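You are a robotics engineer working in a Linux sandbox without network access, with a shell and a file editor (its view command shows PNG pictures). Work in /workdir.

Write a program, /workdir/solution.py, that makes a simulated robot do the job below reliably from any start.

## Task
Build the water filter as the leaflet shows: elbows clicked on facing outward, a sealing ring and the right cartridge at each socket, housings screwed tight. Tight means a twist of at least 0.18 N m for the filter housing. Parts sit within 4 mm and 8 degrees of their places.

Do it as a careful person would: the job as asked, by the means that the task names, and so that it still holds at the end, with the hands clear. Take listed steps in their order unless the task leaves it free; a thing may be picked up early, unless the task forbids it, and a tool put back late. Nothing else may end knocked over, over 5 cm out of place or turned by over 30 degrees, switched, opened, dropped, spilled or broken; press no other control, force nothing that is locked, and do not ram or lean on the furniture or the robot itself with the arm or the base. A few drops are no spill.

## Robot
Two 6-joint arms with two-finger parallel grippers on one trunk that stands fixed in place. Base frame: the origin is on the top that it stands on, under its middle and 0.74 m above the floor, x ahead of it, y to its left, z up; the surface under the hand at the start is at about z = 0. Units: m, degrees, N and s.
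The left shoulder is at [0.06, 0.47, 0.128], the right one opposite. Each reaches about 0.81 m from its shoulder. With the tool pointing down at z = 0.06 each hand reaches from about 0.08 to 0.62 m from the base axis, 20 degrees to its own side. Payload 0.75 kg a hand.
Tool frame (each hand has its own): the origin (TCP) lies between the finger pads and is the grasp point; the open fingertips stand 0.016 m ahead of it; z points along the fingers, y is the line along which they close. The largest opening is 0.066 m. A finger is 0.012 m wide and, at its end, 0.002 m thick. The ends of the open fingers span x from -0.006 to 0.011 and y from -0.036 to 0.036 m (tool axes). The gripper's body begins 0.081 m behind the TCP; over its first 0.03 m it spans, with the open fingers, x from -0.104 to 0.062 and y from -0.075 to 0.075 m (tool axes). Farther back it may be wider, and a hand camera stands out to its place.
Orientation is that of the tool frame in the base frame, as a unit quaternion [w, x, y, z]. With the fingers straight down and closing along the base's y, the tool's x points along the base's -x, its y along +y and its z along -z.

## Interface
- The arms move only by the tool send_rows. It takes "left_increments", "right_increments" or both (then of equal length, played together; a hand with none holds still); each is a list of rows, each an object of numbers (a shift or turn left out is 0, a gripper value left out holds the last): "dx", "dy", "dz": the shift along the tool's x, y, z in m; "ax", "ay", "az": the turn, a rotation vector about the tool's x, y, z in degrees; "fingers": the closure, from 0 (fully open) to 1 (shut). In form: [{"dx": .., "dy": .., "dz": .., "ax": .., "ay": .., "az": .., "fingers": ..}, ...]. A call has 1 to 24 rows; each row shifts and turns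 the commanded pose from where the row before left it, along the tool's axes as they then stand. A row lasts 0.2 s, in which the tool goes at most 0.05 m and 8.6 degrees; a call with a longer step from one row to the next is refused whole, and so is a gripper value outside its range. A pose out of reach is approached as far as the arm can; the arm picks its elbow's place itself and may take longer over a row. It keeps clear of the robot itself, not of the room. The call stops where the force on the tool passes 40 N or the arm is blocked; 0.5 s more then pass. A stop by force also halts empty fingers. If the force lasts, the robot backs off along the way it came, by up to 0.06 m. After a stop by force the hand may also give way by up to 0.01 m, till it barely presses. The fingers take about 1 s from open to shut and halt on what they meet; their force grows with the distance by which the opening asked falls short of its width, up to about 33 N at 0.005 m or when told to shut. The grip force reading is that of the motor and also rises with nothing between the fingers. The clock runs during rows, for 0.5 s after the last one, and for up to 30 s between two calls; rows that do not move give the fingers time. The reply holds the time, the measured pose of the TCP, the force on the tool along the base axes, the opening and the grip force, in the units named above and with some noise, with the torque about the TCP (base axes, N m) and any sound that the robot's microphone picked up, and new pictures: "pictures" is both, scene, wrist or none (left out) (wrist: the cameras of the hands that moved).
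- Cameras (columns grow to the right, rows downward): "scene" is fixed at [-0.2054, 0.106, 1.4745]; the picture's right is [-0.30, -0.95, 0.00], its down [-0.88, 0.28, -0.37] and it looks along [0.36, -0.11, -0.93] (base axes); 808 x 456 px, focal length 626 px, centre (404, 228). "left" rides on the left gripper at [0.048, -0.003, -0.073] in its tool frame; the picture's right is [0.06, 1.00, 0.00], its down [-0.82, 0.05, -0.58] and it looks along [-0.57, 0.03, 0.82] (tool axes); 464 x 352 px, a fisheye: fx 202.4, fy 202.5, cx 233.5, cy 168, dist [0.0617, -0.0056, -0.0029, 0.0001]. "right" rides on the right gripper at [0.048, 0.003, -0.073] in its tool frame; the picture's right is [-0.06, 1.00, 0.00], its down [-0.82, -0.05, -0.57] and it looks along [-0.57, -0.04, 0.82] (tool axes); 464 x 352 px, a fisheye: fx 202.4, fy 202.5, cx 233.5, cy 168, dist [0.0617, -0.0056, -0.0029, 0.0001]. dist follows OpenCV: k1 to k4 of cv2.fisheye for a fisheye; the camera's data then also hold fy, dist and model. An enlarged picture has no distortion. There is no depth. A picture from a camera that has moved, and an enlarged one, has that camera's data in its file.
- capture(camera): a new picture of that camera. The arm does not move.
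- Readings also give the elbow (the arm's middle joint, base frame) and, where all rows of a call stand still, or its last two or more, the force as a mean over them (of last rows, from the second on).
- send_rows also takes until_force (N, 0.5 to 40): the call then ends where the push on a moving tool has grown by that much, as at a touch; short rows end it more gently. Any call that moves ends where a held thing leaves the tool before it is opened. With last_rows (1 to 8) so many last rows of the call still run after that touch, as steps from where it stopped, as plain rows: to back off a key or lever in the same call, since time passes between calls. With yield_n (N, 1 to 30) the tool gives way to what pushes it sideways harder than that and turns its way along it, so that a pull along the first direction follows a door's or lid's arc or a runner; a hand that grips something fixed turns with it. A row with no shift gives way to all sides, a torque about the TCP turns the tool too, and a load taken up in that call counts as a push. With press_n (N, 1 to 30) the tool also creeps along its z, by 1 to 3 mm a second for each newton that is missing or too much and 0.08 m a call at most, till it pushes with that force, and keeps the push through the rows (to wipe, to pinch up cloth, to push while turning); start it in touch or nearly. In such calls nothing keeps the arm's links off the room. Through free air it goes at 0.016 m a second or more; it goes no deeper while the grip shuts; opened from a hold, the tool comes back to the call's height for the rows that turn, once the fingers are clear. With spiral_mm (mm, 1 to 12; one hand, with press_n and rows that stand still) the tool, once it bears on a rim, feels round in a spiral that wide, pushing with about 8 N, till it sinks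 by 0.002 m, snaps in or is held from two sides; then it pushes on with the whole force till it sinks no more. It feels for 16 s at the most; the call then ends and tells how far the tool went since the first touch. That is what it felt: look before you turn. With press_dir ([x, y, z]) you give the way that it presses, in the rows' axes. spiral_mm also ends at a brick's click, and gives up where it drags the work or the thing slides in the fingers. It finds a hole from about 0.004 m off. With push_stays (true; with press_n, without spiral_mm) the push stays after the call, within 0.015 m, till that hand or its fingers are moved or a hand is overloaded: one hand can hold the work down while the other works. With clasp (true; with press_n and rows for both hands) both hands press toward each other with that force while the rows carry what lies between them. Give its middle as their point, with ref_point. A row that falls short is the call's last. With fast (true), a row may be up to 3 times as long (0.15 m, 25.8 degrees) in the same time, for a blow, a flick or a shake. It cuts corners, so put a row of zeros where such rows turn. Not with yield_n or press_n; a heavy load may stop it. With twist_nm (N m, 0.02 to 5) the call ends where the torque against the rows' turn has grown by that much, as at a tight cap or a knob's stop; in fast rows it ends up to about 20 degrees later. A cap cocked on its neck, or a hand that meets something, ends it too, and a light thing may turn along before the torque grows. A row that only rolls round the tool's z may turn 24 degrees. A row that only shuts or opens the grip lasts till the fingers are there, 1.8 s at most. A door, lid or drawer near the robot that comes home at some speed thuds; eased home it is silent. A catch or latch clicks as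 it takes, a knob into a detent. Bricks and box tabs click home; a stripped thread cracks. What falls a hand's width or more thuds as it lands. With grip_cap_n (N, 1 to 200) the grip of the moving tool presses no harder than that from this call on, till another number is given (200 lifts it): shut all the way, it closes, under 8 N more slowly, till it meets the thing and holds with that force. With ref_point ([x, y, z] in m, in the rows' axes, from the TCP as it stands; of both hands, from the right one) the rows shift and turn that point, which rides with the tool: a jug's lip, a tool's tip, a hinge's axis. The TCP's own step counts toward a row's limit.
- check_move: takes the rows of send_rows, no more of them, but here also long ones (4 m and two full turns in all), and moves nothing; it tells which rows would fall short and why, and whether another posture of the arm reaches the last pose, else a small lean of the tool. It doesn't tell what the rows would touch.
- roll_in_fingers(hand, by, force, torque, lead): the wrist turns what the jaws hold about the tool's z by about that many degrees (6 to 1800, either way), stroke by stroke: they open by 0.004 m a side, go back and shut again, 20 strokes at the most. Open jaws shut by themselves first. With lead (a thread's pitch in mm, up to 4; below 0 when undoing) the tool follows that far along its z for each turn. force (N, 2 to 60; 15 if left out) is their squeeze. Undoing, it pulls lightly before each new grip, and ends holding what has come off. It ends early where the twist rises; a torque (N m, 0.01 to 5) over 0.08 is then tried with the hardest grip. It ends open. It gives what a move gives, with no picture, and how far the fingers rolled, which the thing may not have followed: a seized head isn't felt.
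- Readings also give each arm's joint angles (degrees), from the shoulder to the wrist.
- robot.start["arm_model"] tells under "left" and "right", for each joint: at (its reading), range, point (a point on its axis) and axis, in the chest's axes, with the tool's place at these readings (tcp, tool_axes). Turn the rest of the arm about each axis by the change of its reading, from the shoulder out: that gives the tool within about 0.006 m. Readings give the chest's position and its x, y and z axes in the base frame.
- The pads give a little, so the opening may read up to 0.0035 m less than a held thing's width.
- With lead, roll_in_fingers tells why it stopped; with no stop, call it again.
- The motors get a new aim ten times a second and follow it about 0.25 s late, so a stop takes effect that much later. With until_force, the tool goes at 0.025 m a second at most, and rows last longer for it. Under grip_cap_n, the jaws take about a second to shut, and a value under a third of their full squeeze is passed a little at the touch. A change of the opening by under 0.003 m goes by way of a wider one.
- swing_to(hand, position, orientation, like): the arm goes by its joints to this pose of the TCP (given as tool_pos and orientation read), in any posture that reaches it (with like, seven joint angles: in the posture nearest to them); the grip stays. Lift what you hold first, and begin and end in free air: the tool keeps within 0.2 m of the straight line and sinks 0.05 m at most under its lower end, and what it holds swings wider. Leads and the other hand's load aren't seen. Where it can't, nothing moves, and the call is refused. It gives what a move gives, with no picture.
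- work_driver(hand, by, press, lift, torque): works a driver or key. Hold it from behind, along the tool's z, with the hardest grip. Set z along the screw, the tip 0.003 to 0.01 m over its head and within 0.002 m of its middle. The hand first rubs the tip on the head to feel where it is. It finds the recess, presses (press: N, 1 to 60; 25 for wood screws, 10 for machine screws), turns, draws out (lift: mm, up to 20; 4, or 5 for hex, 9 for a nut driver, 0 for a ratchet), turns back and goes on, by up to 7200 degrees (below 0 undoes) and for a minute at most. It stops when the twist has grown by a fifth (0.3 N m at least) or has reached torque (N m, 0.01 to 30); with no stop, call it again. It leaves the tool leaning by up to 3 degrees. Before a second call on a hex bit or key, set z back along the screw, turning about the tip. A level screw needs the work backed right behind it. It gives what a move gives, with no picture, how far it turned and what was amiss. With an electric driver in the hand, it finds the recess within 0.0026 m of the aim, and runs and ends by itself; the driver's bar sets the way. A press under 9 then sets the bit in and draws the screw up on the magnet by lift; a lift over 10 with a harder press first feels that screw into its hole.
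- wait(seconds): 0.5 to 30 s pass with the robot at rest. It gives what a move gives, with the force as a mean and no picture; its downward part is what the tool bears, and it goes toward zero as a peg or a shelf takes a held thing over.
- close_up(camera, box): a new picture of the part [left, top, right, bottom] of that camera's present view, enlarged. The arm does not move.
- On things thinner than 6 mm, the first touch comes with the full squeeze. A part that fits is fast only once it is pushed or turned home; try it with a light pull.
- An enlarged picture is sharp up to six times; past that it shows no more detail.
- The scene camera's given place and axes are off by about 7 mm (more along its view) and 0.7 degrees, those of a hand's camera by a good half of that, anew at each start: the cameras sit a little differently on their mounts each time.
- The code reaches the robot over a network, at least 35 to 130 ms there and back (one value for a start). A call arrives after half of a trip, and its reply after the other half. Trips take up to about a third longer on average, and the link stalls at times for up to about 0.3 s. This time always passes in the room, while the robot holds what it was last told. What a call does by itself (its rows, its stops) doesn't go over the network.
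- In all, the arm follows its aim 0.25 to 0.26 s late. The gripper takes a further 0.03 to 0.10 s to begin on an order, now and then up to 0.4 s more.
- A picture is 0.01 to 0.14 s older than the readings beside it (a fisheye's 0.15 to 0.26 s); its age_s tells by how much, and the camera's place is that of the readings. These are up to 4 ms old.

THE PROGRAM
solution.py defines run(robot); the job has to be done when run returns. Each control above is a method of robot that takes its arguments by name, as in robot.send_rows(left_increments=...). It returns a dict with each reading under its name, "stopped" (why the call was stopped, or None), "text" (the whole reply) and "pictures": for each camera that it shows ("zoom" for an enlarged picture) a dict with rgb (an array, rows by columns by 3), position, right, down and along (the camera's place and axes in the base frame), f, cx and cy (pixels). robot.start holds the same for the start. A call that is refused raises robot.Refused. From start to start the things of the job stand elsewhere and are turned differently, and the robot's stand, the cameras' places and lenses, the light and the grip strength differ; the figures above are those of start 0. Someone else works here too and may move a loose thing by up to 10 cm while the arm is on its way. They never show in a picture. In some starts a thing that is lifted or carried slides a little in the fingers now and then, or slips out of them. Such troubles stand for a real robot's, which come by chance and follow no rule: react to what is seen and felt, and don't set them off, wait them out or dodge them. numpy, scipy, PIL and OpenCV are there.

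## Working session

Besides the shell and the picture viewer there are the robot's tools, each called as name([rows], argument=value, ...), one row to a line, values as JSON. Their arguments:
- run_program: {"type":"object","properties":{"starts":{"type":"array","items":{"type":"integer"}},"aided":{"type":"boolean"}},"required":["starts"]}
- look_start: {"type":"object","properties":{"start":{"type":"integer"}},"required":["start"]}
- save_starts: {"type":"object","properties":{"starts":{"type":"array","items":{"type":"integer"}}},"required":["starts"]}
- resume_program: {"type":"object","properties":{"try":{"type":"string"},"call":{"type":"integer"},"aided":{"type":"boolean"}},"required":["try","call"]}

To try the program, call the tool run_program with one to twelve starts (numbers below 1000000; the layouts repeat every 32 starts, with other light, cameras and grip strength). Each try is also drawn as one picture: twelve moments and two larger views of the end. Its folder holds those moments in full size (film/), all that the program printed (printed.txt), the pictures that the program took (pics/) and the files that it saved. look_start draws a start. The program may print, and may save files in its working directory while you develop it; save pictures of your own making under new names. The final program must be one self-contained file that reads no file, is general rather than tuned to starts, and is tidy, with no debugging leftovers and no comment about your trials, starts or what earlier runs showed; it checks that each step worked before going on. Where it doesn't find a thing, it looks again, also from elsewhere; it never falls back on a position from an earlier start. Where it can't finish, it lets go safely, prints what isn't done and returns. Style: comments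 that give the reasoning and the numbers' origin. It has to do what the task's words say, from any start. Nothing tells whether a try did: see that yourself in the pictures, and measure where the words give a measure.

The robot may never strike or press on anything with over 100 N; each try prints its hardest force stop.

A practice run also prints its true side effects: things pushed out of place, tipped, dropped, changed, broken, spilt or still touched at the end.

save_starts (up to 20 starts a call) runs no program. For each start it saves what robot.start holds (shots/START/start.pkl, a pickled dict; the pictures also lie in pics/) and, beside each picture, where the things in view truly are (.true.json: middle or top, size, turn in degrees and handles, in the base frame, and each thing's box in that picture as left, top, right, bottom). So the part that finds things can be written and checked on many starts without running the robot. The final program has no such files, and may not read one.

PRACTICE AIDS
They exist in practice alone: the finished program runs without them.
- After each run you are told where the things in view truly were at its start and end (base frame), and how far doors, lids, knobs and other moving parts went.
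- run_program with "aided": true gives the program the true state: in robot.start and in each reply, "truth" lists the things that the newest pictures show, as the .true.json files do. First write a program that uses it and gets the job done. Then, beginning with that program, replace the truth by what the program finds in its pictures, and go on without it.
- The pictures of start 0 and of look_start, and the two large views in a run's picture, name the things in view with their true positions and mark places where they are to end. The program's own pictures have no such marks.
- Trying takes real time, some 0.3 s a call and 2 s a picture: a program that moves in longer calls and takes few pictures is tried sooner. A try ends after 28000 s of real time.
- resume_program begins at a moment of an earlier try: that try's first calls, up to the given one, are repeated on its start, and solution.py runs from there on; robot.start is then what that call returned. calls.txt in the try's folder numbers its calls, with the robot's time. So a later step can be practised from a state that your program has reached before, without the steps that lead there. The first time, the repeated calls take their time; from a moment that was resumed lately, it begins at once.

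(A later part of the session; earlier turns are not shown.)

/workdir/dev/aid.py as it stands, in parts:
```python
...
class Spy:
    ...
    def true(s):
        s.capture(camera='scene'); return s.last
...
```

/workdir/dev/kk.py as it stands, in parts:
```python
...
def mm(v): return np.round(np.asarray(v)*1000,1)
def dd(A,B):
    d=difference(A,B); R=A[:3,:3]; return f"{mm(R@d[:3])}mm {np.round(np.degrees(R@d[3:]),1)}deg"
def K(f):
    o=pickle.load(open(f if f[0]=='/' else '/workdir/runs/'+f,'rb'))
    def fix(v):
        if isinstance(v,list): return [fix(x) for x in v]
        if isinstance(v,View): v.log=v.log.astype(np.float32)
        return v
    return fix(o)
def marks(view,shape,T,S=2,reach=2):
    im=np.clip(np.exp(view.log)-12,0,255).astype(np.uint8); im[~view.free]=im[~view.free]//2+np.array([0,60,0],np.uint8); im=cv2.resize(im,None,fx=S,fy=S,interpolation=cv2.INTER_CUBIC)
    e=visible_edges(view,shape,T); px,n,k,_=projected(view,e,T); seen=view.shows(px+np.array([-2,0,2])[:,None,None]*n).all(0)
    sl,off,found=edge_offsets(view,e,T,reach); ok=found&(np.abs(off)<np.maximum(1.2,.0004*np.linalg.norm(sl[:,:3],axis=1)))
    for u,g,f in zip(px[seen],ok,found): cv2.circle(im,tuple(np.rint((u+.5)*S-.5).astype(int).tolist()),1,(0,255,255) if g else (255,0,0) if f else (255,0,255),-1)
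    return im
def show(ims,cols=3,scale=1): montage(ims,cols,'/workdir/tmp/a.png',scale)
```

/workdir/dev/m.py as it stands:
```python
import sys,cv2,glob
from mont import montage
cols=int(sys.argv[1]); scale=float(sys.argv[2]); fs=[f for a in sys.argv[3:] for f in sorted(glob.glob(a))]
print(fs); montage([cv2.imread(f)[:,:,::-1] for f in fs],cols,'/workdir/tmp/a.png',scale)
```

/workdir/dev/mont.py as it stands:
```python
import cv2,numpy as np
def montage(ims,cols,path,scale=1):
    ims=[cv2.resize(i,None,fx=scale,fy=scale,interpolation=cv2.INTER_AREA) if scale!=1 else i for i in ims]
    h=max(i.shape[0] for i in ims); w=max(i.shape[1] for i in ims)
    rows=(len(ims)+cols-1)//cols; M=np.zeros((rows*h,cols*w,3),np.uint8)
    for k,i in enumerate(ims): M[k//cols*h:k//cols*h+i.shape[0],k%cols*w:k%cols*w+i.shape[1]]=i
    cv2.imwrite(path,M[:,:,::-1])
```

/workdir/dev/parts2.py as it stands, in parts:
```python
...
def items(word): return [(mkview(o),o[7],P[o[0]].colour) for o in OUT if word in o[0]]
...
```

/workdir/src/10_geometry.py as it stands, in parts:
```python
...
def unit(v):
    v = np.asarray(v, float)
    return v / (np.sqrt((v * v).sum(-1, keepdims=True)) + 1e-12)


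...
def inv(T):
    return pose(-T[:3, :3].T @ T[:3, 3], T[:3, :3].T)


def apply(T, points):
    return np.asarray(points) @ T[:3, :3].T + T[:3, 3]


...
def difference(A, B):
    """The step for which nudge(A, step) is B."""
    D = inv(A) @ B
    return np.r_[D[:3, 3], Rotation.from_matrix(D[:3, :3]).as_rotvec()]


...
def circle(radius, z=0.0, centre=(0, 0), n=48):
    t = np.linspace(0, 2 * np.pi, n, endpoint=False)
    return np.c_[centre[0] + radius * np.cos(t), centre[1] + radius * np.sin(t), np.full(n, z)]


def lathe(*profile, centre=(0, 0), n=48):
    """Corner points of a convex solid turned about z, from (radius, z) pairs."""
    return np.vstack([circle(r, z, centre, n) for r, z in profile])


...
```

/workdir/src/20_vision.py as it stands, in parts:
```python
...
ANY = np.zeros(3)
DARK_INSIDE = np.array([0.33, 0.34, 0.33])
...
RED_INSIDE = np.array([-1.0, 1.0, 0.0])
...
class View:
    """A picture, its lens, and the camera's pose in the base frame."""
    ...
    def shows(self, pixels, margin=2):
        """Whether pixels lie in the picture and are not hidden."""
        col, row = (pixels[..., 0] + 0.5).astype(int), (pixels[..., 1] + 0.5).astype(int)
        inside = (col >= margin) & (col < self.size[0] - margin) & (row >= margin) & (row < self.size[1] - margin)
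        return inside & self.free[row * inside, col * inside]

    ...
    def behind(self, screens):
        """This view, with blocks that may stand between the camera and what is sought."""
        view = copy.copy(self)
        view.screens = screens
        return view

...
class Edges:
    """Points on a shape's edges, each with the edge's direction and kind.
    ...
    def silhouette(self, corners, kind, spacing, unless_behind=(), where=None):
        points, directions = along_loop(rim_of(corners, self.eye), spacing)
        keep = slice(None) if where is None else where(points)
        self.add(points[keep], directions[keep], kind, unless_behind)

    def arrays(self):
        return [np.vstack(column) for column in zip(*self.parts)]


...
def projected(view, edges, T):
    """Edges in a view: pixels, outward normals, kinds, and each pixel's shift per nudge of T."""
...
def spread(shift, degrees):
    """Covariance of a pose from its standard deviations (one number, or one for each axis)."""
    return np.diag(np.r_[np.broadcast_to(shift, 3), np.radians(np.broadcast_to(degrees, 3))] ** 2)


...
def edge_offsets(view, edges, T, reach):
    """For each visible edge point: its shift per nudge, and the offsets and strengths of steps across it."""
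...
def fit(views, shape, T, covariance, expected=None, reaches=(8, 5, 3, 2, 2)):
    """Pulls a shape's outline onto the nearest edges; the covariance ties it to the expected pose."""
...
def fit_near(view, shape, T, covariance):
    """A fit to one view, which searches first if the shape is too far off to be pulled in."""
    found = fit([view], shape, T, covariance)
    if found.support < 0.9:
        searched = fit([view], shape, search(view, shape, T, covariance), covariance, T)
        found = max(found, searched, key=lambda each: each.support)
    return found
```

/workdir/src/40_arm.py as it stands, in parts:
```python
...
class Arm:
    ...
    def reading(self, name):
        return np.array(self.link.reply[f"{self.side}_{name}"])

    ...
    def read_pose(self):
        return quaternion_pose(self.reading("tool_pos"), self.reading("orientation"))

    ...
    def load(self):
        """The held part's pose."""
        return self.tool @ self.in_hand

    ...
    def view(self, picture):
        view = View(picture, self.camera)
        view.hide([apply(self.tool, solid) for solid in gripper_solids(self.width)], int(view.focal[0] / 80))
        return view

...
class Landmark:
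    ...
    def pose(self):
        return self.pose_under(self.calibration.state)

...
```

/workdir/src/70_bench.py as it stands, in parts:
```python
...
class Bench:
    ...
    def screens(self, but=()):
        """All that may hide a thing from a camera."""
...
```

```bash
cd /workdir/dev; ls ../runs/022_start21 | head -100 | tr '\n' ' '; python3 m.py 3 1 ../runs/022_start21/o0437_base.jpg ../runs/022_start21/o0438_held.jpg ../runs/022_start21/o0420_base.jpg ../runs/022_start21/o0421_see.jpg ../runs/022_start21/o0430_see.jpg ../runs/022_start21/o0404_base.jpg
```

```text
calls.txt ck_164.pkl ck_204.pkl ck_237.pkl ck_271.pkl ck_304.pkl ck_344.pkl ck_382.pkl ck_421.pkl ck_485.pkl ck_554.pkl ck_618.pkl ck_687.pkl film film.png k0171_inspect.pkl k0395_base.pkl k0405_held.pkl k0411_held.pkl k0437_base.pkl k0499_base.pkl k0502_base.pkl k0568_base.pkl k0632_base.pkl k0635_base.pkl k0700_base.pkl k0703_base.pkl o0171_inspect0.jpg o0171_inspect1.jpg o0171_inspect2.jpg o0176_see.jpg o0178_see.jpg o0183_held.jpg o0186_base.jpg o0187_held.jpg o0189_base.jpg o0190_held.jpg o0192_base.jpg o0193_held.jpg o0198_held.jpg o0203_base.jpg o0204_see.jpg o0210_see.jpg o0212_see.jpg o0216_held.jpg o0218_base.jpg o0219_held.jpg o0221_base.jpg o0222_held.jpg o0225_base.jpg o0226_held.jpg o0230_held.jpg o0236_base.jpg o0237_see.jpg o0242_see.jpg o0245_see.jpg o0250_held.jpg o0252_base.jpg o0253_held.jpg o0255_base.jpg o0256_held.jpg o0258_base.jpg o0259_held.jpg o0264_held.jpg o0270_base.jpg o0271_see.jpg o0276_see.jpg o0279_see.jpg o0283_held.jpg o0285_base.jpg o0286_held.jpg o0288_base.jpg o0289_held.jpg o0291_base.jpg o0292_held.jpg o0297_held.jpg o0303_base.jpg o0304_see.jpg o0309_see.jpg o0311_see.jpg o0315_held.jpg o0317_base.jpg o0318_held.jpg o0320_base.jpg o0321_held.jpg o0323_base.jpg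 o0324_held.jpg o0334_held.jpg o0343_base.jpg o0344_see.jpg o0349_see.jpg o0352_see.jpg o0356_held.jpg o0358_base.jpg o0359_held.jpg o0361_base.jpg o0362_held.jpg o0365_base.jpg o0366_held.jpg o0372_held.jpg ['../runs/022_start21/o0437_base.jpg', '../runs/022_start21/o0438_held.jpg', '../runs/022_start21/o0420_base.jpg', '../runs/022_start21/o0421_see.jpg', '../runs/022_start21/o0430_see.jpg', '../runs/022_start21/o0404_base.jpg']
```

View /workdir/tmp/a.png

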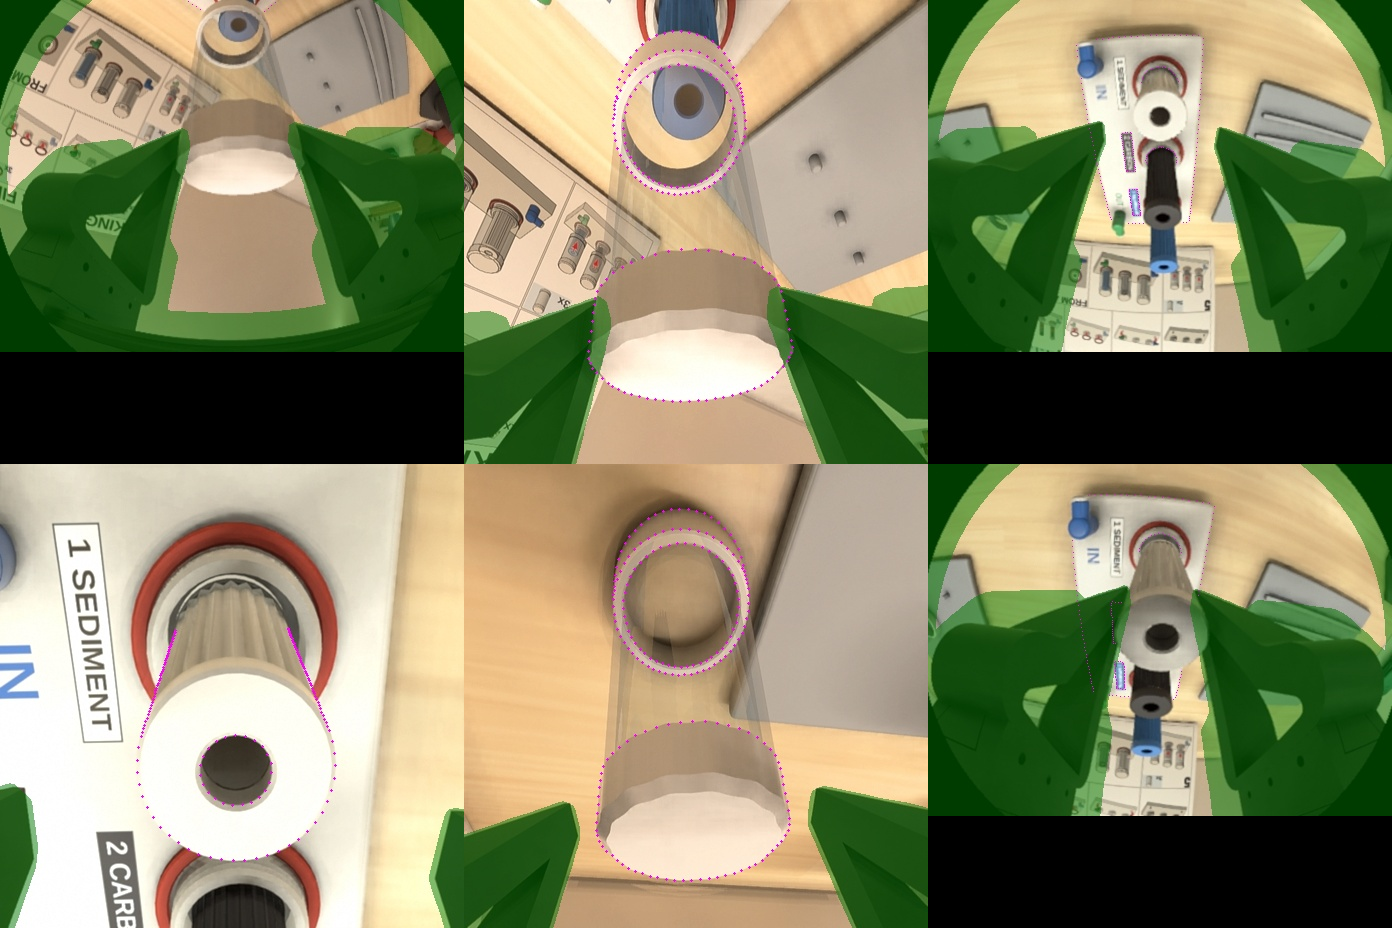

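```bash
cd /workdir; python3 - <<'E'
import json,glob
for s in (21,3):
    f=glob.glob(f'shots/{s}/**/*scene*.true.json',recursive=True)[0]
    d=json.load(open(f))
    for e in (d if isinstance(d,list) else d.get('things',d)):
        print({k:v for k,v in e.items() if k not in('box',)})
    print()
E
cat dev/load.py; sed -n 1,60p runs/022_start21/printed.txt
```

```text
{'name': 'filter base', 'centre': [0.286, 0.008, 0.027], 'size': [0.27, 0.13, 0.054], 'yaw': 6.0, 'tilt': 0, 'foot_top_z': [0.0, 0.054]}
{'name': 'sealing ring', 'centre': [0.248, 0.348, 0.023], 'size': [0.057, 0.057, 0.005], 'yaw': 88.0, 'tilt': 0, 'foot_top_z': [0.02, 0.025]}
{'name': 'sediment cartridge', 'centre': [0.354, 0.262, 0.065], 'size': [0.032, 0.03, 0.105], 'yaw': 88.0, 'tilt': 0, 'foot_top_z': [0.012, 0.117]}
{'name': 'sealing ring', 'centre': [0.244, 0.266, 0.023], 'size': [0.057, 0.057, 0.005], 'yaw': 88.0, 'tilt': 0, 'foot_top_z': [0.02, 0.025]}
{'name': 'carbon cartridge', 'centre': [0.425, 0.179, 0.065], 'size': [0.032, 0.03, 0.105], 'yaw': 113.0, 'tilt': 0, 'foot_top_z': [0.012, 0.117]}
{'name': 'sealing ring', 'centre': [0.241, 0.184, 0.023], 'size': [0.057, 0.057, 0.005], 'yaw': 88.0, 'tilt': 0, 'foot_top_z': [0.02, 0.025]}
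{'name': 'membrane cartridge', 'centre': [0.358, 0.384, 0.065], 'size': [0.032, 0.03, 0.105], 'yaw': 161.0, 'tilt': 0, 'foot_top_z': [0.012, 0.117]}
{'name': 'filter housing', 'centre': [0.476, -0.299, 0.075], 'size': [0.056, 0.056, 0.125], 'yaw': -88.0, 'tilt': 0, 'foot_top_z': [0.012, 0.137]}
{'name': 'filter housing', 'centre': [0.354, -0.379, 0.075], 'size': [0.056, 0.056, 0.125], 'yaw': 94.0, 'tilt': 0, 'foot_top_z': [0.012, 0.137]}
{'name': 'filter housing', 'centre': [0.445, -0.504, 0.063], 'size': [0.056, 0.056, 0.125], 'yaw': -98.0, 'tilt': 0, 'foot_top_z': [0.0, 0.125]}
{'name': 'blue elbow', 'centre': [0.313, -0.313, 0.028], 'size': [0.034, 0.019, 0.031], 'yaw': -41.0, 'tilt': 0, 'foot_top_z': [0.012, 0.043]}
{'name': 'green elbow', 'centre': [0.271, -0.398, 0.028], 'size': [0.034, 0.019, 0.031], 'yaw': 133.0, 'tilt': 0, 'foot_top_z': [0.012, 0.043]}
{'name': 'ribbed board', 'centre': [0.314, 0.264, 0.014], 'size': [0.25, 0.25, 0.028], 'yaw': -92.0, 'tilt': 0, 'foot_top_z': [0.0, 0.028]}
{'name': 'leaflet', 'centre': [0.622, -0.043, 0.133], 'size': [0.42, 0.193, 0.265], 'yaw': -89.0, 'tilt': 0, 'foot_top_z': [0.0, 0.265]}
{'name': 'peg board', 'centre': [0.366, -0.348, 0.012], 'size': [0.25, 0.25, 0.024], 'yaw': -87.0, 'tilt': 0, 'foot_top_z': [0.0, 0.024]}

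{'name': 'filter base', 'centre': [0.231, -0.063, 0.027], 'size': [0.27, 0.13, 0.054], 'yaw': 4.0, 'tilt': 0, 'foot_top_z': [0.0, 0.054]}
{'name': 'sealing ring', 'centre': [0.277, 0.385, 0.023], 'size': [0.057, 0.057, 0.005], 'yaw': 79.0, 'tilt': 0, 'foot_top_z': [0.02, 0.025]}
{'name': 'sediment cartridge', 'centre': [0.37, 0.283, 0.065], 'size': [0.032, 0.03, 0.105], 'yaw': 79.0, 'tilt': 0, 'foot_top_z': [0.012, 0.117]}
{'name': 'sealing ring', 'centre': [0.262, 0.304, 0.023], 'size': [0.057, 0.057, 0.005], 'yaw': 79.0, 'tilt': 0, 'foot_top_z': [0.02, 0.025]}
{'name': 'carbon cartridge', 'centre': [0.319, 0.092, 0.053], 'size': [0.032, 0.03, 0.105], 'yaw': 163.0, 'tilt': 0, 'foot_top_z': [0.0, 0.105]}
{'name': 'sealing ring', 'centre': [0.246, 0.224, 0.023], 'size': [0.057, 0.057, 0.005], 'yaw': 79.0, 'tilt': 0, 'foot_top_z': [0.02, 0.025]}
{'name': 'membrane cartridge', 'centre': [0.341, 0.397, 0.065], 'size': [0.032, 0.03, 0.105], 'yaw': -117.0, 'tilt': 0, 'foot_top_z': [0.012, 0.117]}
{'name': 'filter housing', 'centre': [0.428, -0.32, 0.075], 'size': [0.056, 0.056, 0.125], 'yaw': 79.0, 'tilt': 0, 'foot_top_z': [0.012, 0.137]}
{'name': 'filter housing', 'centre': [0.307, -0.342, 0.075], 'size': [0.056, 0.056, 0.125], 'yaw': -164.0, 'tilt': 0, 'foot_top_z': [0.012, 0.137]}
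{'name': 'filter housing', 'centre': [0.449, -0.43, 0.075], 'size': [0.056, 0.056, 0.125], 'yaw': 98.0, 'tilt': 0, 'foot_top_z': [0.012, 0.137]}
{'name': 'blue elbow', 'centre': [0.199, -0.285, 0.016], 'size': [0.034, 0.019, 0.031], 'yaw': -17.0, 'tilt': 0, 'foot_top_z': [0.0, 0.031]}
{'name': 'green elbow', 'centre': [0.245, -0.351, 0.028], 'size': [0.034, 0.019, 0.031], 'yaw': 97.0, 'tilt': 0, 'foot_top_z': [0.012, 0.043]}
{'name': 'ribbed board', 'centre': [0.33, 0.291, 0.014], 'size': [0.25, 0.25, 0.028], 'yaw': -101.0, 'tilt': 0, 'foot_top_z': [0.0, 0.028]}
{'name': 'leaflet', 'centre': [0.62, -0.011, 0.133], 'size': [0.42, 0.193, 0.265], 'yaw': -87.0, 'tilt': 0, 'foot_top_z': [0.0, 0.265]}
{'name': 'peg board', 'centre': [0.356, -0.337, 0.012], 'size': [0.25, 0.25, 0.024], 'yaw': -90.0, 'tilt': 0, 'foot_top_z': [0.0, 0.024]}

import glob,sys,pickle,json,os
sys.path[:0]=['/workdir/tmp','/workdir/dev']
for f in sorted(glob.glob('/workdir/src/*.py')): exec(compile(open(f).read(),f,'exec'))
from mont import montage
def draw(view,shape,T,im=None,col=(255,0,255),S=2):
    if im is None:
        im=view.rgb.copy(); im[~view.free]=im[~view.free]//2+np.array([0,60,0],np.uint8); im=cv2.resize(im,None,fx=S,fy=S,interpolation=cv2.INTER_CUBIC)
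    px,n,k,_=projected(view,visible_edges(view,shape,T),T)
    for u in px:
        if np.abs(u).max()<5000: cv2.circle(im,tuple(np.rint((u+.5)*S-.5).astype(int)),1 if S>1 else 0,col,-1)
    return im
Trying again: the base is not where it was.
Trying again: the base is not where it was.
Trying again: the base is not where it was.
Trying again: the base is not where it was.
Trying again: the base is not where it was.
Giving up: the filter housing could not be fitted.
Not done: filter housing, filter housing, filter housing.
```

```bash
cd /workdir; grep ">>" runs/022_start21/spy.txt | head -110 | cut -c1-170
```

```text
>> 164 STEP green elbow t=0 real=0 cpu=0
>> 171 best_fit 0.98 colour 0.84 3
>> 171 inspect green elbow [4.3 3.5 1.4]mm [  1.9 -10.5  -0.1]deg tilt 1 mid [ 279.3 -401.4   30.7]
>> 171 PLAN green elbow [ 279.3 -401.4   30.7] tilt 1 cost 3.3 right lean 1 grip 0  0s
>> 174 around fil 0.93/0.8 fil 0.00/0.0 fil 0.88/0.7
>> 176 see True sup 1.00 n148 [ 0.5 -2.9  2.6]mm [-0.5 -1.5  0.2]deg
>> 178 see True sup 0.99 n148 [0.3 0.2 1. ]mm [ 0.  -0.  -0.3]deg
>> 183 held True sup 1.00 n95 tool-in-part [ 0.2  0.1 -0.9] [ 0.5 -0.8 -0. ] w 0.0321 
>> 186 base sup 0.97 n114 [-1.  -1.8 -0.2]mm [-0.1  0.1 -0. ]deg local [-0.3 -0.6 -0.2]mm [-0.1  0.1  0.1]deg
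>> 187 held True sup 1.00 n104 tool-in-part [ 0.4 -0.8 -4.7] [-2.  -0.7 -0.6] w 0.0318 
>> 189 base sup 0.98 n101 [-0.5 -0.9  0.2]mm [-0.1  0.1 -0. ]deg local [-0.2 -0.5  0.2]mm [-0.1  0.1  0. ]deg
>> 190 held True sup 1.00 n103 tool-in-part [-0.1 -0.1  0. ] [-0.3  0.  -0.3] w 0.0318 
>> 191 lower 22 (1) [-0.4  0.2 21.4]mm [ 0.2 -0.1  0.5]deg F [5.7 7.7 0.9]
>> 192 base sup 1.00 n85 [-0.3 -0.6  0.3]mm [-0.   0.1  0. ]deg local [-0.1 -0.3  0.3]mm [-0.   0.1  0. ]deg
>> 193 held True sup 1.00 n103 tool-in-part [ 0.1  0.  -0.1] [ 0.  -0.1 -0. ] w 0.0318 foot [-0.5  0.1 21.1]mm [ 0.1 -0.1  0.4]deg
>> 197 lower 10 (2) [-0.3 -0.1 11.1]mm [ 0.1  0.1 -0.3]deg F [-2.3 -3.8 -0.8]
>> 198 held True sup 1.00 n103 tool-in-part [-0.  0.  0.] [ 0.1 -0.   0. ] w 0.0318 foot [-0.3 -0.2 11.1]mm [ 0.   0.2 -0.2]deg
>> 203 base sup 0.99 n172 [-0.3 -0.   0.2]mm [ 0.  0. -0.]deg local [-0.1 -0.   0.2]mm [0. 0. 0.]deg
>> 204 see True sup 0.97 n142 [-0.4  0.3 -1.2]mm [-0.1  0.   0.6]deg
>> 204 MISFIT green elbow 1.3 0.6
>> 204 STEP sealing ring t=363.7 real=57 cpu=6
>> 204 PLAN sealing ring [246.  186.1  24.8] tilt 1 cost 2.8 left lean 1 grip 0  0s
>> 208 around sed 0.95/1.0 car 0.00/0.0 mem 1.00/0.2
>> 210 see True sup 1.00 n164 [ 0.4 -0.2  1.2]mm [-0.3  0.7  1.6]deg
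>> 212 see True sup 1.00 n164 [ 0.2 -0.1  0.6]mm [0.  0.3 0.9]deg
>> 216 held True sup 1.00 n148 tool-in-part [ 0.1 -0.3  0.2] [-0.2  0.3 -0.1] w 0.0556 
>> 218 base sup 0.88 n146 [-1.2  3.7  0.2]mm [0.2 0.  0.1]deg local [-0.   1.8  0.2]mm [ 0.2  0.  -0. ]deg
>> 219 held True sup 0.97 n143 tool-in-part [ 0.1 -0.1 -0.1] [-0.2  0.2  1.4] w 0.0556 
>> 221 base sup 0.85 n171 [-0.8  1.8  1.5]mm [0.  0.1 0.3]deg local [-0.1  0.9  1.5]mm [0.  0.1 0. ]deg
>> 222 held True sup 0.99 n146 tool-in-part [-0.  -0.   0.1] [ 0.1 -0.4  0.9] w 0.0556 
>> 224 lower 26 (2) [ 0.   0.4 26.7]mm [ 0.1  0.2 -0.3]deg F [ 0.7 -1.4 -1.3]
>> 225 base sup 0.84 n161 [0.  0.4 1.1]mm [-0.  0.  0.]deg local [0.2 0.2 1.1]mm [-0.  0. -0.]deg
>> 226 held True sup 1.00 n147 tool-in-part [-0. -0.  0.] [0.  0.  0.7] w 0.0556 foot [-0.   0.4 26.3]mm [0.2 0.3 0.4]deg
>> 229 lower 14 (2) [ 0.4  0.  15. ]mm [-0.   0.1 -0. ]deg F [ 0.4 -0.2  1.8]
>> 230 held True sup 1.00 n99 tool-in-part [ 0. -0.  0.] [-0.1 -0.3 -0.1] w 0.0556 foot [ 0.4 -0.  15. ]mm [-0.4  0.1 -0.1]deg
>> 232 lower 5 (2) [0.4 0.5 6.1]mm [0.1 0.  0.1]deg F [ 1.1 -0.2  1.9]
>> 236 base sup 0.95 n226 [-0.   0.4  0.6]mm [-0.   0.  -0.1]deg local [0.1 0.1 0.6]mm [-0.   0.  -0.1]deg
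>> 237 see True sup 1.00 n62 [0.1 0.1 1.2]mm [-0.2  0.1 -0.4]deg
>> 237 MISFIT sealing ring 1.2 0.3
>> 237 STEP sealing ring t=405.0 real=100 cpu=8
>> 237 PLAN sealing ring [249.2 268.4  23.5] tilt 1 cost 2.8 left lean 1 grip 0  0s
>> 240 around sed 0.91/0.3 car 0.96/0.9 mem 1.00/0.9
>> 242 see True sup 1.00 n164 [-0.1 -0.8  2.8]mm [0.2 0.2 1. ]deg
>> 245 see True sup 1.00 n164 [-0.  -0.2  0.2]mm [0.2 0.1 1.2]deg
>> 250 held True sup 1.00 n146 tool-in-part [ 0.2 -0.1 -0.1] [0.6 0.8 0.6] w 0.0556 
>> 252 base sup 0.92 n230 [1.  0.6 0.2]mm [ 0.1 -0.1 -0.1]deg local [0.5 0.4 0.2]mm [ 0.1 -0.1 -0. ]deg
>> 253 held True sup 0.97 n142 tool-in-part [ 0.1 -0.  -0.2] [0.  0.  0.7] w 0.0556 
>> 255 base sup 0.88 n169 [0.9 0.1 0.8]mm [-0. -0. -0.]deg local [0.4 0.3 0.8]mm [-0. -0. -0.]deg
>> 256 held True sup 0.99 n142 tool-in-part [-0.1  0.   0. ] [ 0.1 -0.  -0.3] w 0.0556 
>> 257 lower 26 (1) [-0.5 -0.3 25.7]mm [0.1 0.1 0.2]deg F [ 0.2 -0.2  1.5]
>> 258 base sup 0.84 n155 [0.9 0.  0.7]mm [ 0. -0.  0.]deg local [0.5 0.1 0.7]mm [ 0. -0. -0.]deg
>> 259 held True sup 0.99 n142 tool-in-part [-0. -0.  0.] [-0.  -0.   0.7] w 0.0556 foot [-0.4 -0.4 25.6]mm [0.  0.2 0.9]deg
>> 263 lower 14 (3) [ 0.4  0.3 14.7]mm [-0.3 -0.1 -0.1]deg F [-0.4  0.1  1.4]
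>> 264 held True sup 1.00 n99 tool-in-part [ 0.  -0.   0.2] [-0.2 -0.4 -0.3] w 0.0556 foot [ 0.4  0.4 15. ]mm [-0.1  0.3 -0.4]deg
>> 266 lower 5 (2) [-0.4 -0.8  6.6]mm [-0.   0.1  0.1]deg F [0.2 0.2 8.8]
>> 270 base sup 1.00 n236 [-0.   0.1  0.3]mm [ 0.  -0.1 -0.2]deg local [0.  0.3 0.3]mm [ 0.  -0.1 -0.1]deg
>> 271 see True sup 1.00 n69 [-0.4 -0.4  1.1]mm [-0.1 -0.3  0.1]deg
>> 271 MISFIT sealing ring 1.3 0.3
>> 271 STEP sealing ring t=446.0 real=144 cpu=11
>> 271 PLAN sealing ring [252.7 350.4  22.4] tilt 1 cost 2.9 left lean 1 grip 0  0s
>> 274 around sed 1.00/0.3 car 0.00/0.0 mem 1.00/1.0
>> 276 see True sup 1.00 n164 [ 0.5 -1.2  3.7]mm [-0.4 -0.9  1.4]deg
>> 279 see True sup 1.00 n164 [0.6 0.2 0.2]mm [ 0.1 -0.1  0.7]deg
>> 283 held True sup 0.99 n145 tool-in-part [ 0.6 -0.2  1.5] [-1.5 -0.   2.2] w 0.0549 
>> 285 base sup 0.90 n142 [ 0.1 -0.1  0.2]mm [ 0.  -0.  -0.1]deg local [0.  0.1 0.2]mm [ 0.  -0.  -0.1]deg
>> 286 held True sup 1.00 n144 tool-in-part [-0.  -0.2 -0.2] [-0.3  0.5  1.3] w 0.0547 
>> 288 base sup 0.87 n109 [0.3 0.3 0.5]mm [ 0.1 -0.  -0. ]deg local [0.  0.3 0.5]mm [ 0.1 -0.  -0.1]deg
>> 289 held True sup 0.97 n140 tool-in-part [ 0.2 -0.  -0.4] [0.  0.6 1.4] w 0.0539 
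>> 290 lower 26 (1) [-1.5 -0.5 24.9]mm [-0.1  0.2  0.4]deg F [ 0.6 -0.6  1.3]
>> 291 base sup 0.84 n99 [0.  0.3 0.8]mm [ 0.  -0.  -0.1]deg local [-0.   0.3  0.8]mm [ 0.  -0.  -0.1]deg
>> 292 held True sup 0.97 n140 tool-in-part [ 0. -0.  0.] [-0.  -0.2 -0.3] w 0.0539 foot [-1.5 -0.5 24.8]mm [0.1 0.3 0.1]deg
>> 296 lower 14 (3) [-0.3  0.6 14.8]mm [-0.2  0.4  0.4]deg F [-0.7  2.7 -0.2]
>> 297 held True sup 1.00 n97 tool-in-part [ 0.  -0.   0.1] [-0.1 -0.2 -0.2] w 0.0539 foot [-0.3  0.6 14.9]mm [-0.2  0.6  0.3]deg
>> 299 lower 5 (2) [ 0.2 -0.5  7.5]mm [-0.  -0.1 -0.2]deg F [ 0.1  0.5 10.3]
>> 303 base sup 1.00 n153 [0.1 0.2 0.5]mm [ 0. -0.  0.]deg local [0.  0.2 0.5]mm [ 0. -0. -0.]deg
>> 304 see True sup 1.00 n63 [0.8 0.2 1. ]mm [-0.1 -0.1  0.5]deg
>> 304 MISFIT sealing ring 1.3 0.1
>> 304 STEP membrane cartridge t=485.9 real=190 cpu=13
>> 304 PLAN membrane cartridge [364.1 385.6  65.8] tilt 1 cost 1.5 left lean 1 grip 0  1s
>> 307 around sed 0.81/0.4 car 0.93/0.7 mem 0.99/1.0
>> 309 see True sup 0.86 n152 [ 0.2 -0.4  1.4]mm [ 0.3 -0.2 -0.6]deg
>> 311 see True sup 0.86 n152 [ 0.   0.  -0.1]mm [-0.1  0.  -0.1]deg
>> 315 held True sup 0.91 n121 tool-in-part [ 0.4 -0.3  1.1] [0.1 0.4 4. ] w 0.0306 
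>> 317 base sup 1.00 n214 [-0.8  0.4 -0.6]mm [0.  0.  0.1]deg local [-0.4  0.2 -0.6]mm [0. 0. 0.]deg
>> 318 held True sup 0.94 n126 tool-in-part [ 0.5 -0.  -0.4] [-0.  -0.2  0.7] w 0.0306 
>> 320 base sup 0.99 n189 [-0.6  0.6 -0.4]mm [ 0.   0.  -0.1]deg local [-0.3  0.4 -0.4]mm [ 0.  0. -0.]deg
>> 321 held True sup 0.91 n123 tool-in-part [ 0.  -0.1 -0. ] [0.1 0.  2. ] w 0.0306 
>> 322 lower 31 (1) [ 0.2 -0.3 32.3]mm [-0.2  0.   0.1]deg F [ 4.9 -6.3  1.2]
>> 323 base sup 0.99 n184 [-0.2  0.2 -0.4]mm [ 0. -0. -0.]deg local [-0.1  0.2 -0.4]mm [ 0. -0. -0.]deg
>> 324 held True sup 0.91 n123 tool-in-part [-0.2 -0.1  0.2] [-0.   0.2  2.7] w 0.0306 foot [ 0.1 -0.3 32.6]mm [-0.1 -0.   2.8]deg
>> 333 lower 19 (4) [ 0.4  0.  18. ]mm [ 0.1 -0.1 -0.1]deg F [-1.  -0.3  0.3]
>> 334 held True sup 0.87 n118 tool-in-part [ 0.  -0.1 -0. ] [-0.1  0.   1.9] w 0.0306 foot [ 0.5 -0.  18. ]mm [ 0.1 -0.2  1.8]deg
>> 338 lower 1 (4) [-0.5 -0.4  1.4]mm [-0.  0.  0.]deg F [ 2.7 -3.7 -0.4]
>> 343 base sup 0.99 n188 [ 0.2  0.1 -0.5]mm [ 0.  -0.1  0. ]deg local [ 0.2  0.1 -0.5]mm [ 0.  -0.1  0. ]deg
>> 344 see True sup 0.85 n122 [0.  0.  1.6]mm [ 0.3 -0.7 -0.4]deg
>> 344 MISFIT membrane cartridge 1.6 0.8
>> 344 STEP carbon cartridge t=536.3 real=244 cpu=16
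>> 344 PLAN carbon cartridge [431.5 181.1  66.9] tilt 1 cost 1.5 left lean 1 grip 0  1s
>> 347 around sed 0.95/1.0 car 1.00/1.0
>> 349 see True sup 0.94 n166 [-2.9 -1.1  1.7]mm [ 0.   0.4 -1.1]deg
>> 352 see True sup 0.90 n160 [ 0.5 -0.5 -0.5]mm [-0.2 -0.1 -0.9]deg
>> 356 held True sup 0.90 n121 tool-in-part [ 0.6 -0.3  1.3] [ 0.  -0.   2.7] w 0.0303 
>> 358 base sup 0.96 n136 [ 1.  -0.6 -0.4]mm [-0.  -0.1 -0. ]deg local [ 0.6 -0.4 -0.4]mm [-0.  -0.1  0. ]deg
>> 359 held True sup 0.90 n120 tool-in-part [ 0.1  0.1 -0.1] [-0.   0.  -2.4] w 0.0303 
>> 361 base sup 0.97 n102 [-0.   0.1 -0.4]mm [ 0. -0.  0.]deg local [ 0.   0.1 -0.4]mm [ 0. -0.  0.]deg
>> 362 held True sup 0.84 n113 tool-in-part [-0.2 -0.2  0.2] [0. 0. 3.] w 0.0303 
>> 364 lower 31 (2) [ 0.6  2.2 31. ]mm [ 0.5 -0.2 -0.2]deg F [ 1.2 -3.1 -1.8]
>> 365 base sup 0.98 n109 [ 0.4  0.1 -0.3]mm [ 0.  -0.1 -0.1]deg local [ 0.2  0.1 -0.3]mm [ 0.  -0.1  0. ]deg
>> 366 held True sup 0.84 n112 tool-in-part [ 0.1  0.2 -0.1] [ 0.  -0.  -3.4] w 0.0303 foot [ 0.7  2.2 30.9]mm [ 0.5 -0.1 -3.6]deg
>> 371 lower 19 (3) [-0.   0.  18.8]mm [ 0.1 -0.1  0.1]deg F [-0.2 -0.3  1.9]
```

```bash
cd /workdir/dev; ls ../runs/022_start21/pics | wc -l; ls ../runs/022_start21/pics | tail -5; cat > t1.py <<'E'
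from kk import *
ims=[]
for f in ('022_start21/k0405_held.pkl',):
    v,part,T,cov=K(f); r=fit_near(v,part.outline,T,cov); print(r.support); ims.append(marks(v,part.outline,r.pose))
import glob
for n in ('o0311_see','o0352_see','o0344_see'):
    ims.append(cv2.resize(cv2.imread(f'/workdir/runs/022_start21/{n}.jpg')[:,:,::-1],None,fx=2,fy=2))
show(ims,2,0.8)
E
python3 t1.py
```

```text
422
762_zoom.png
764_zoom.json
764_zoom.png
773_zoom.json
773_zoom.png
0.8507462686567164
```

View /workdir/tmp/a.png

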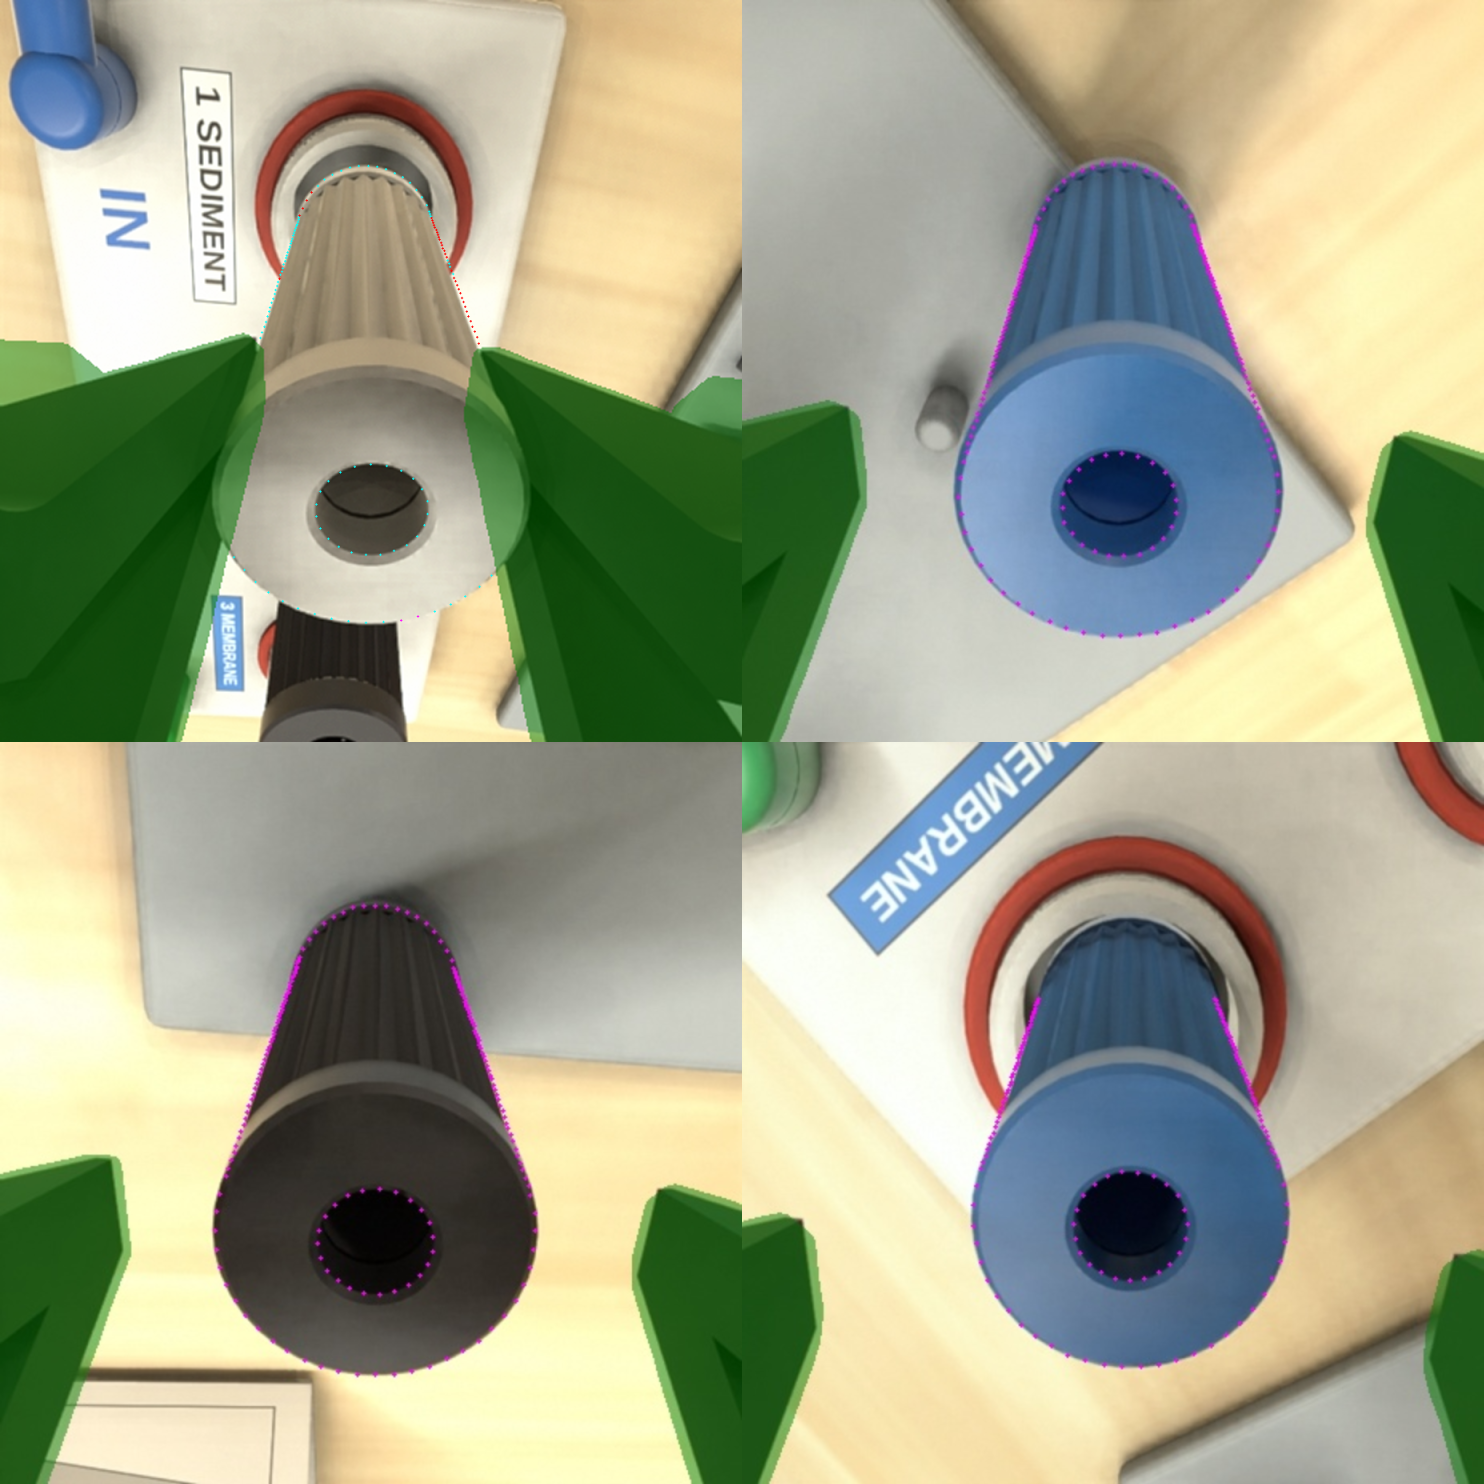

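```bash
cd /workdir/dev; head -3 ../runs/022_start21/calls.txt; sed -n '340,346p' ../runs/022_start21/calls.txt | cut -c1-150; grep -n "^#34[2-4] \|^#38[12] \|^#42[01] \|^#23[67] " ../runs/022_start21/spy.txt | cut -c1-150; ls ../runs/022_start21/pics | sed -n '1,6p'; cat ../runs/022_start21/pics/773_zoom.json
```

```text
1 2.5 s send_rows
2 5.8 s send_rows
3 5.9 s capture
340 532.6 s send_rows
341 534.3 s send_rows
342 536.3 s send_rows
343 536.5 s capture
344 536.7 s close_up
345 539.4 s send_rows
346 542.3 s send_rows
108:#236 t=405.0 capture {'camera': 'left'}  F M w= taken
110:#237 t=405.0 close_up {'camera': 'left', 'box': [177, 42, 288, 153]}  F M w= 
271:#342 t=536.3 send_rows {'left_increments': 7} [0.373, 0.0419, 0.1685] F[-2.3, 2.3, -1.2] M[-0.09, -0.05, 0.0] w=0.0545 
272:#343 t=536.3 capture {'camera': 'left'}  F M w= taken
274:#344 t=536.3 close_up {'camera': 'left', 'box': [181, 48, 280, 169]}  F M w= 
329:#381 t=583.0 capture {'camera': 'left'}  F M w= taken
331:#382 t=583.0 close_up {'camera': 'left', 'box': [188, 45, 281, 159]}  F M w= 
389:#420 t=630.9 capture {'camera': 'left'}  F M w= taken
391:#421 t=630.9 close_up {'camera': 'left', 'box': [184, 45, 279, 160]}  F M w= 
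197_zoom.json
197_zoom.png
200_zoom.json
200_zoom.png
203_zoom.json
203_zoom.png
{"position": [0.1735, -0.2668, 0.2024], "right": [-0.7394, -0.6733, -0.0026], "down": [-0.3037, 0.3301, 0.8937], "along": [-0.6009, 0.6616, -0.4486], "f": 429.6, "cx": 216.8, "cy": 465.9, "age_s": 0.233}
```

```bash
cd /workdir/dev; cat >> kk.py <<'E'
def pics_at(run,arm,kind='zoom'):
    out=[]; cam=(arm.read_pose@arm.nominal_mount)[:3,3]
    for f in sorted(glob.glob(f'/workdir/runs/{run}/pics/*_{kind}.json')):
        d=json.load(open(f))
        if np.linalg.norm(np.array(d['position'])-cam)<.0006: d['rgb']=cv2.imread(f[:-4]+'png')[:,:,::-1]; out.append(d)
    return out
E
cat > t2.py <<'E'
from kk import *
def radial(view,T,r,z,kind,where=lambda p:np.ones(len(p),bool),reach=6):
    eye=apply(inv(T),view.eye); e=Edges(eye)
    if np.ndim(z)==0: e.silhouette(circle(r,z,n=96),kind,.001,where=where)
    else: e.silhouette(lathe((r,z[0]),(r,z[1]),n=96),kind,.001,where=lambda p:(p[:,2]>z[0]+.002)&(p[:,2]<z[1]-.002))
    ed=e.arrays(); px,n,k,_=projected(view,ed,T); seen=view.shows(px+np.array([-2,0,2])[:,None,None]*n).all(0)
    sl,off,found=edge_offsets(view,ed,T,reach); p=ed[0][seen]; per=(sl[:,:3]*unit(p*[1,1,0])).sum(1)
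    return r+(off/per)[found]
for ck,name in ((344,'membrane'),(382,'carbon'),(421,'sediment')):
    job=K(f'022_start21/ck_{ck}.pkl'); b=job.bench; arm=b.arms[0]; part=[p for p in b.cartridges if name in p.name][0]
    v=arm.view(pics_at('022_start21',arm)[-1]); goal=b.base.pose@part.seat
    f=fit([v.behind(b.screens([part]))],part.outline,goal,spread((.002,.002,.0001),(1,1,.01)),reaches=(8,8,6,6,6)); T=f.pose; print(name,dd(goal,T),f.support)
    eye=apply(inv(T),v.eye); far=lambda p:unit(p[:,:2])@unit(eye[:2])<-.2
    for lab,a in (('cap',radial(v,T,.016,.1045,ANY,far)),('bore',radial(v,T,.0057,.1045,DARK_INSIDE)),('body',radial(v,T,.0154,(.045,.085),ANY))):
        print(lab,mm(np.percentile(a,[10,30,50,70,90]))if 0 else np.round(np.percentile(a,[10,30,50,70,90])*1000,2))
for ck in (237,271,304):
    job=K(f'022_start21/ck_{ck}.pkl'); b=job.bench; arm=b.arms[0]
    part=min([p for p in b.rings if p.seat is not None],key=lambda p:np.linalg.norm(((b.base.pose@p.seat)-arm.tool)[:2,3]))
    v=arm.view(pics_at('022_start21',arm)[-1]); goal=b.base.pose@part.seat
    f=fit([v],part.outline,goal,spread((.002,.002,.0001),(.1,.1,.01)),reaches=(8,8,6,4,4)); T=f.pose; print('ring',dd(goal,T),f.support)
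    eye=apply(inv(T),v.eye); side=lambda p:np.abs(unit(p[:,:2])@unit(eye[:2]))<.4
    for lab,a in (('out',radial(v,T,.0285,.0025,RED_INSIDE,side)),):
        print(lab,np.round(np.percentile(a,[10,30,50,70,90])*1000,2))
E
python3 t2.py
```

```text
Traceback (most recent call last):
  File "/workdir/dev/t2.py", line 11, in <module>
    v=arm.view(pics_at('022_start21',arm)[-1]); goal=b.base.pose@part.seat
               ~~~~~~~~~~~~~~~~~~~~~~~~~~^^^^
IndexError: list index out of range
```

```bash
cd /workdir/dev; cat > t3.py <<'E'
from kk import *
job=K('022_start21/ck_344.pkl'); b=job.bench; arm=b.arms[0]
print(arm.read_pose@arm.nominal_mount, arm.reading('tool_pos'), [p.seat is not None for p in b.parts])
cam=(arm.read_pose@arm.nominal_mount)[:3,3]
r=sorted((np.linalg.norm(np.array(json.load(open(f))['position'])-cam),f) for f in glob.glob('/workdir/runs/022_start21/pics/*.json'))
print(r[:4])
E
python3 t3.py
```

```text
[[-0.85699777  0.42080622  0.29745076  0.34715075]
 [ 0.51524286  0.68971726  0.50873855 -0.0010694 ]
 [ 0.00892343  0.58924717 -0.80790355  0.23902331]
 [ 0.          0.          0.          1.        ]] [0.373  0.0419 0.1685] [True, True, True, True, True, False, False, True, False, False, False]
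[(np.float64(0.0010042363451378935), '/workdir/runs/022_start21/pics/384_left.json'), (np.float64(0.0010042363451378935), '/workdir/runs/022_start21/pics/385_zoom.json'), (np.float64(0.012361677192271098), '/workdir/runs/022_start21/pics/358_zoom.json'), (np.float64(0.012426439595458723), '/workdir/runs/022_start21/pics/357_left.json')]
```

```bash
cd /workdir/dev; cat > t3.py <<'E'
from kk import *
J={f:json.load(open(f)) for f in glob.glob('/workdir/runs/022_start21/pics/*.json')}
for ck,k in ((204,1),(237,0),(271,0),(304,0),(344,0),(382,0),(421,0)):
    job=K(f'022_start21/ck_{ck}.pkl'); b=job.bench; arm=b.arms[k]
    C=(arm.read_pose@arm.nominal_mount)
    r=sorted((np.linalg.norm(np.array(d['position'])-C[:3,3]),f) for f,d in J.items())[:2]
    for _,f in r:
        d=dict(J[f]); d['rgb']=np.zeros((4,4,3),np.uint8); P=View(d).read_pose
        print(ck,f[-14:],mm(P[:3,3]-C[:3,3]),mm(difference(C,P)[:3]),np.round(np.degrees(difference(C,P)[3:]),2),d['age_s'])
print(mm(b.arms[0].nominal_mount[:3,3]),mm(b.arms[1].nominal_mount[:3,3]))
E
python3 t3.py
```

```text
204 237_right.json [0.2 2.1 0.2] [-0.4  1.8  1. ] [ 0.11 -0.   -0.12] 0.218
204 /238_zoom.json [0.2 2.1 0.2] [-0.4  1.8  1. ] [ 0.11 -0.   -0.12] 0.217
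237 /273_zoom.json [-0.4  1.5 -0.2] [0.6 1.  1. ] [-0.1  -0.06 -0.02] 0.197
237 /272_left.json [-0.4  1.5 -0.3] [0.6 0.9 1.1] [-0.11 -0.06 -0.02] 0.185
271 /308_left.json [-0.9 -0.5 -0.4] [-1.  -0.3  0.2] [-0.11  0.    0.  ] 0.17
271 /309_zoom.json [-0.9 -0.6 -0.4] [-1.1 -0.2  0.3] [-0.12  0.    0.  ] 0.189
304 /344_zoom.json [-1.  -0.3 -0.2] [-1.  -0.3 -0. ] [-0.13 -0.16  0.01] 0.185
304 /343_left.json [-1.  -0.3 -0.3] [-1.  -0.4  0. ] [-0.11 -0.15  0.02] 0.196
344 /384_left.json [-0.3  1.   0.1] [0.7 0.6 0.4] [-0.07 -0.09  0.06] 0.188
344 /385_zoom.json [-0.3  1.   0.1] [0.7 0.6 0.4] [-0.08 -0.08  0.07] 0.174
382 /424_left.json [ 0.3  0.3 -0.1] [0.2 0.2 0.2] [-0.05 -0.14 -0.06] 0.191
382 /425_zoom.json [ 0.3  0.3 -0.2] [0.2 0.2 0.3] [-0.05 -0.14 -0.06] 0.196
421 /466_zoom.json [ 0.3  0.1 -0.2] [0.1 0.1 0.3] [-0.06 -0.09 -0.04] 0.184
421 /465_left.json [ 0.3  0.1 -0.3] [0.1 0.1 0.4] [-0.06 -0.08 -0.04] 0.174
[ 48.8  -2.5 -71.4] [ 48.5   3.8 -72.6]
```

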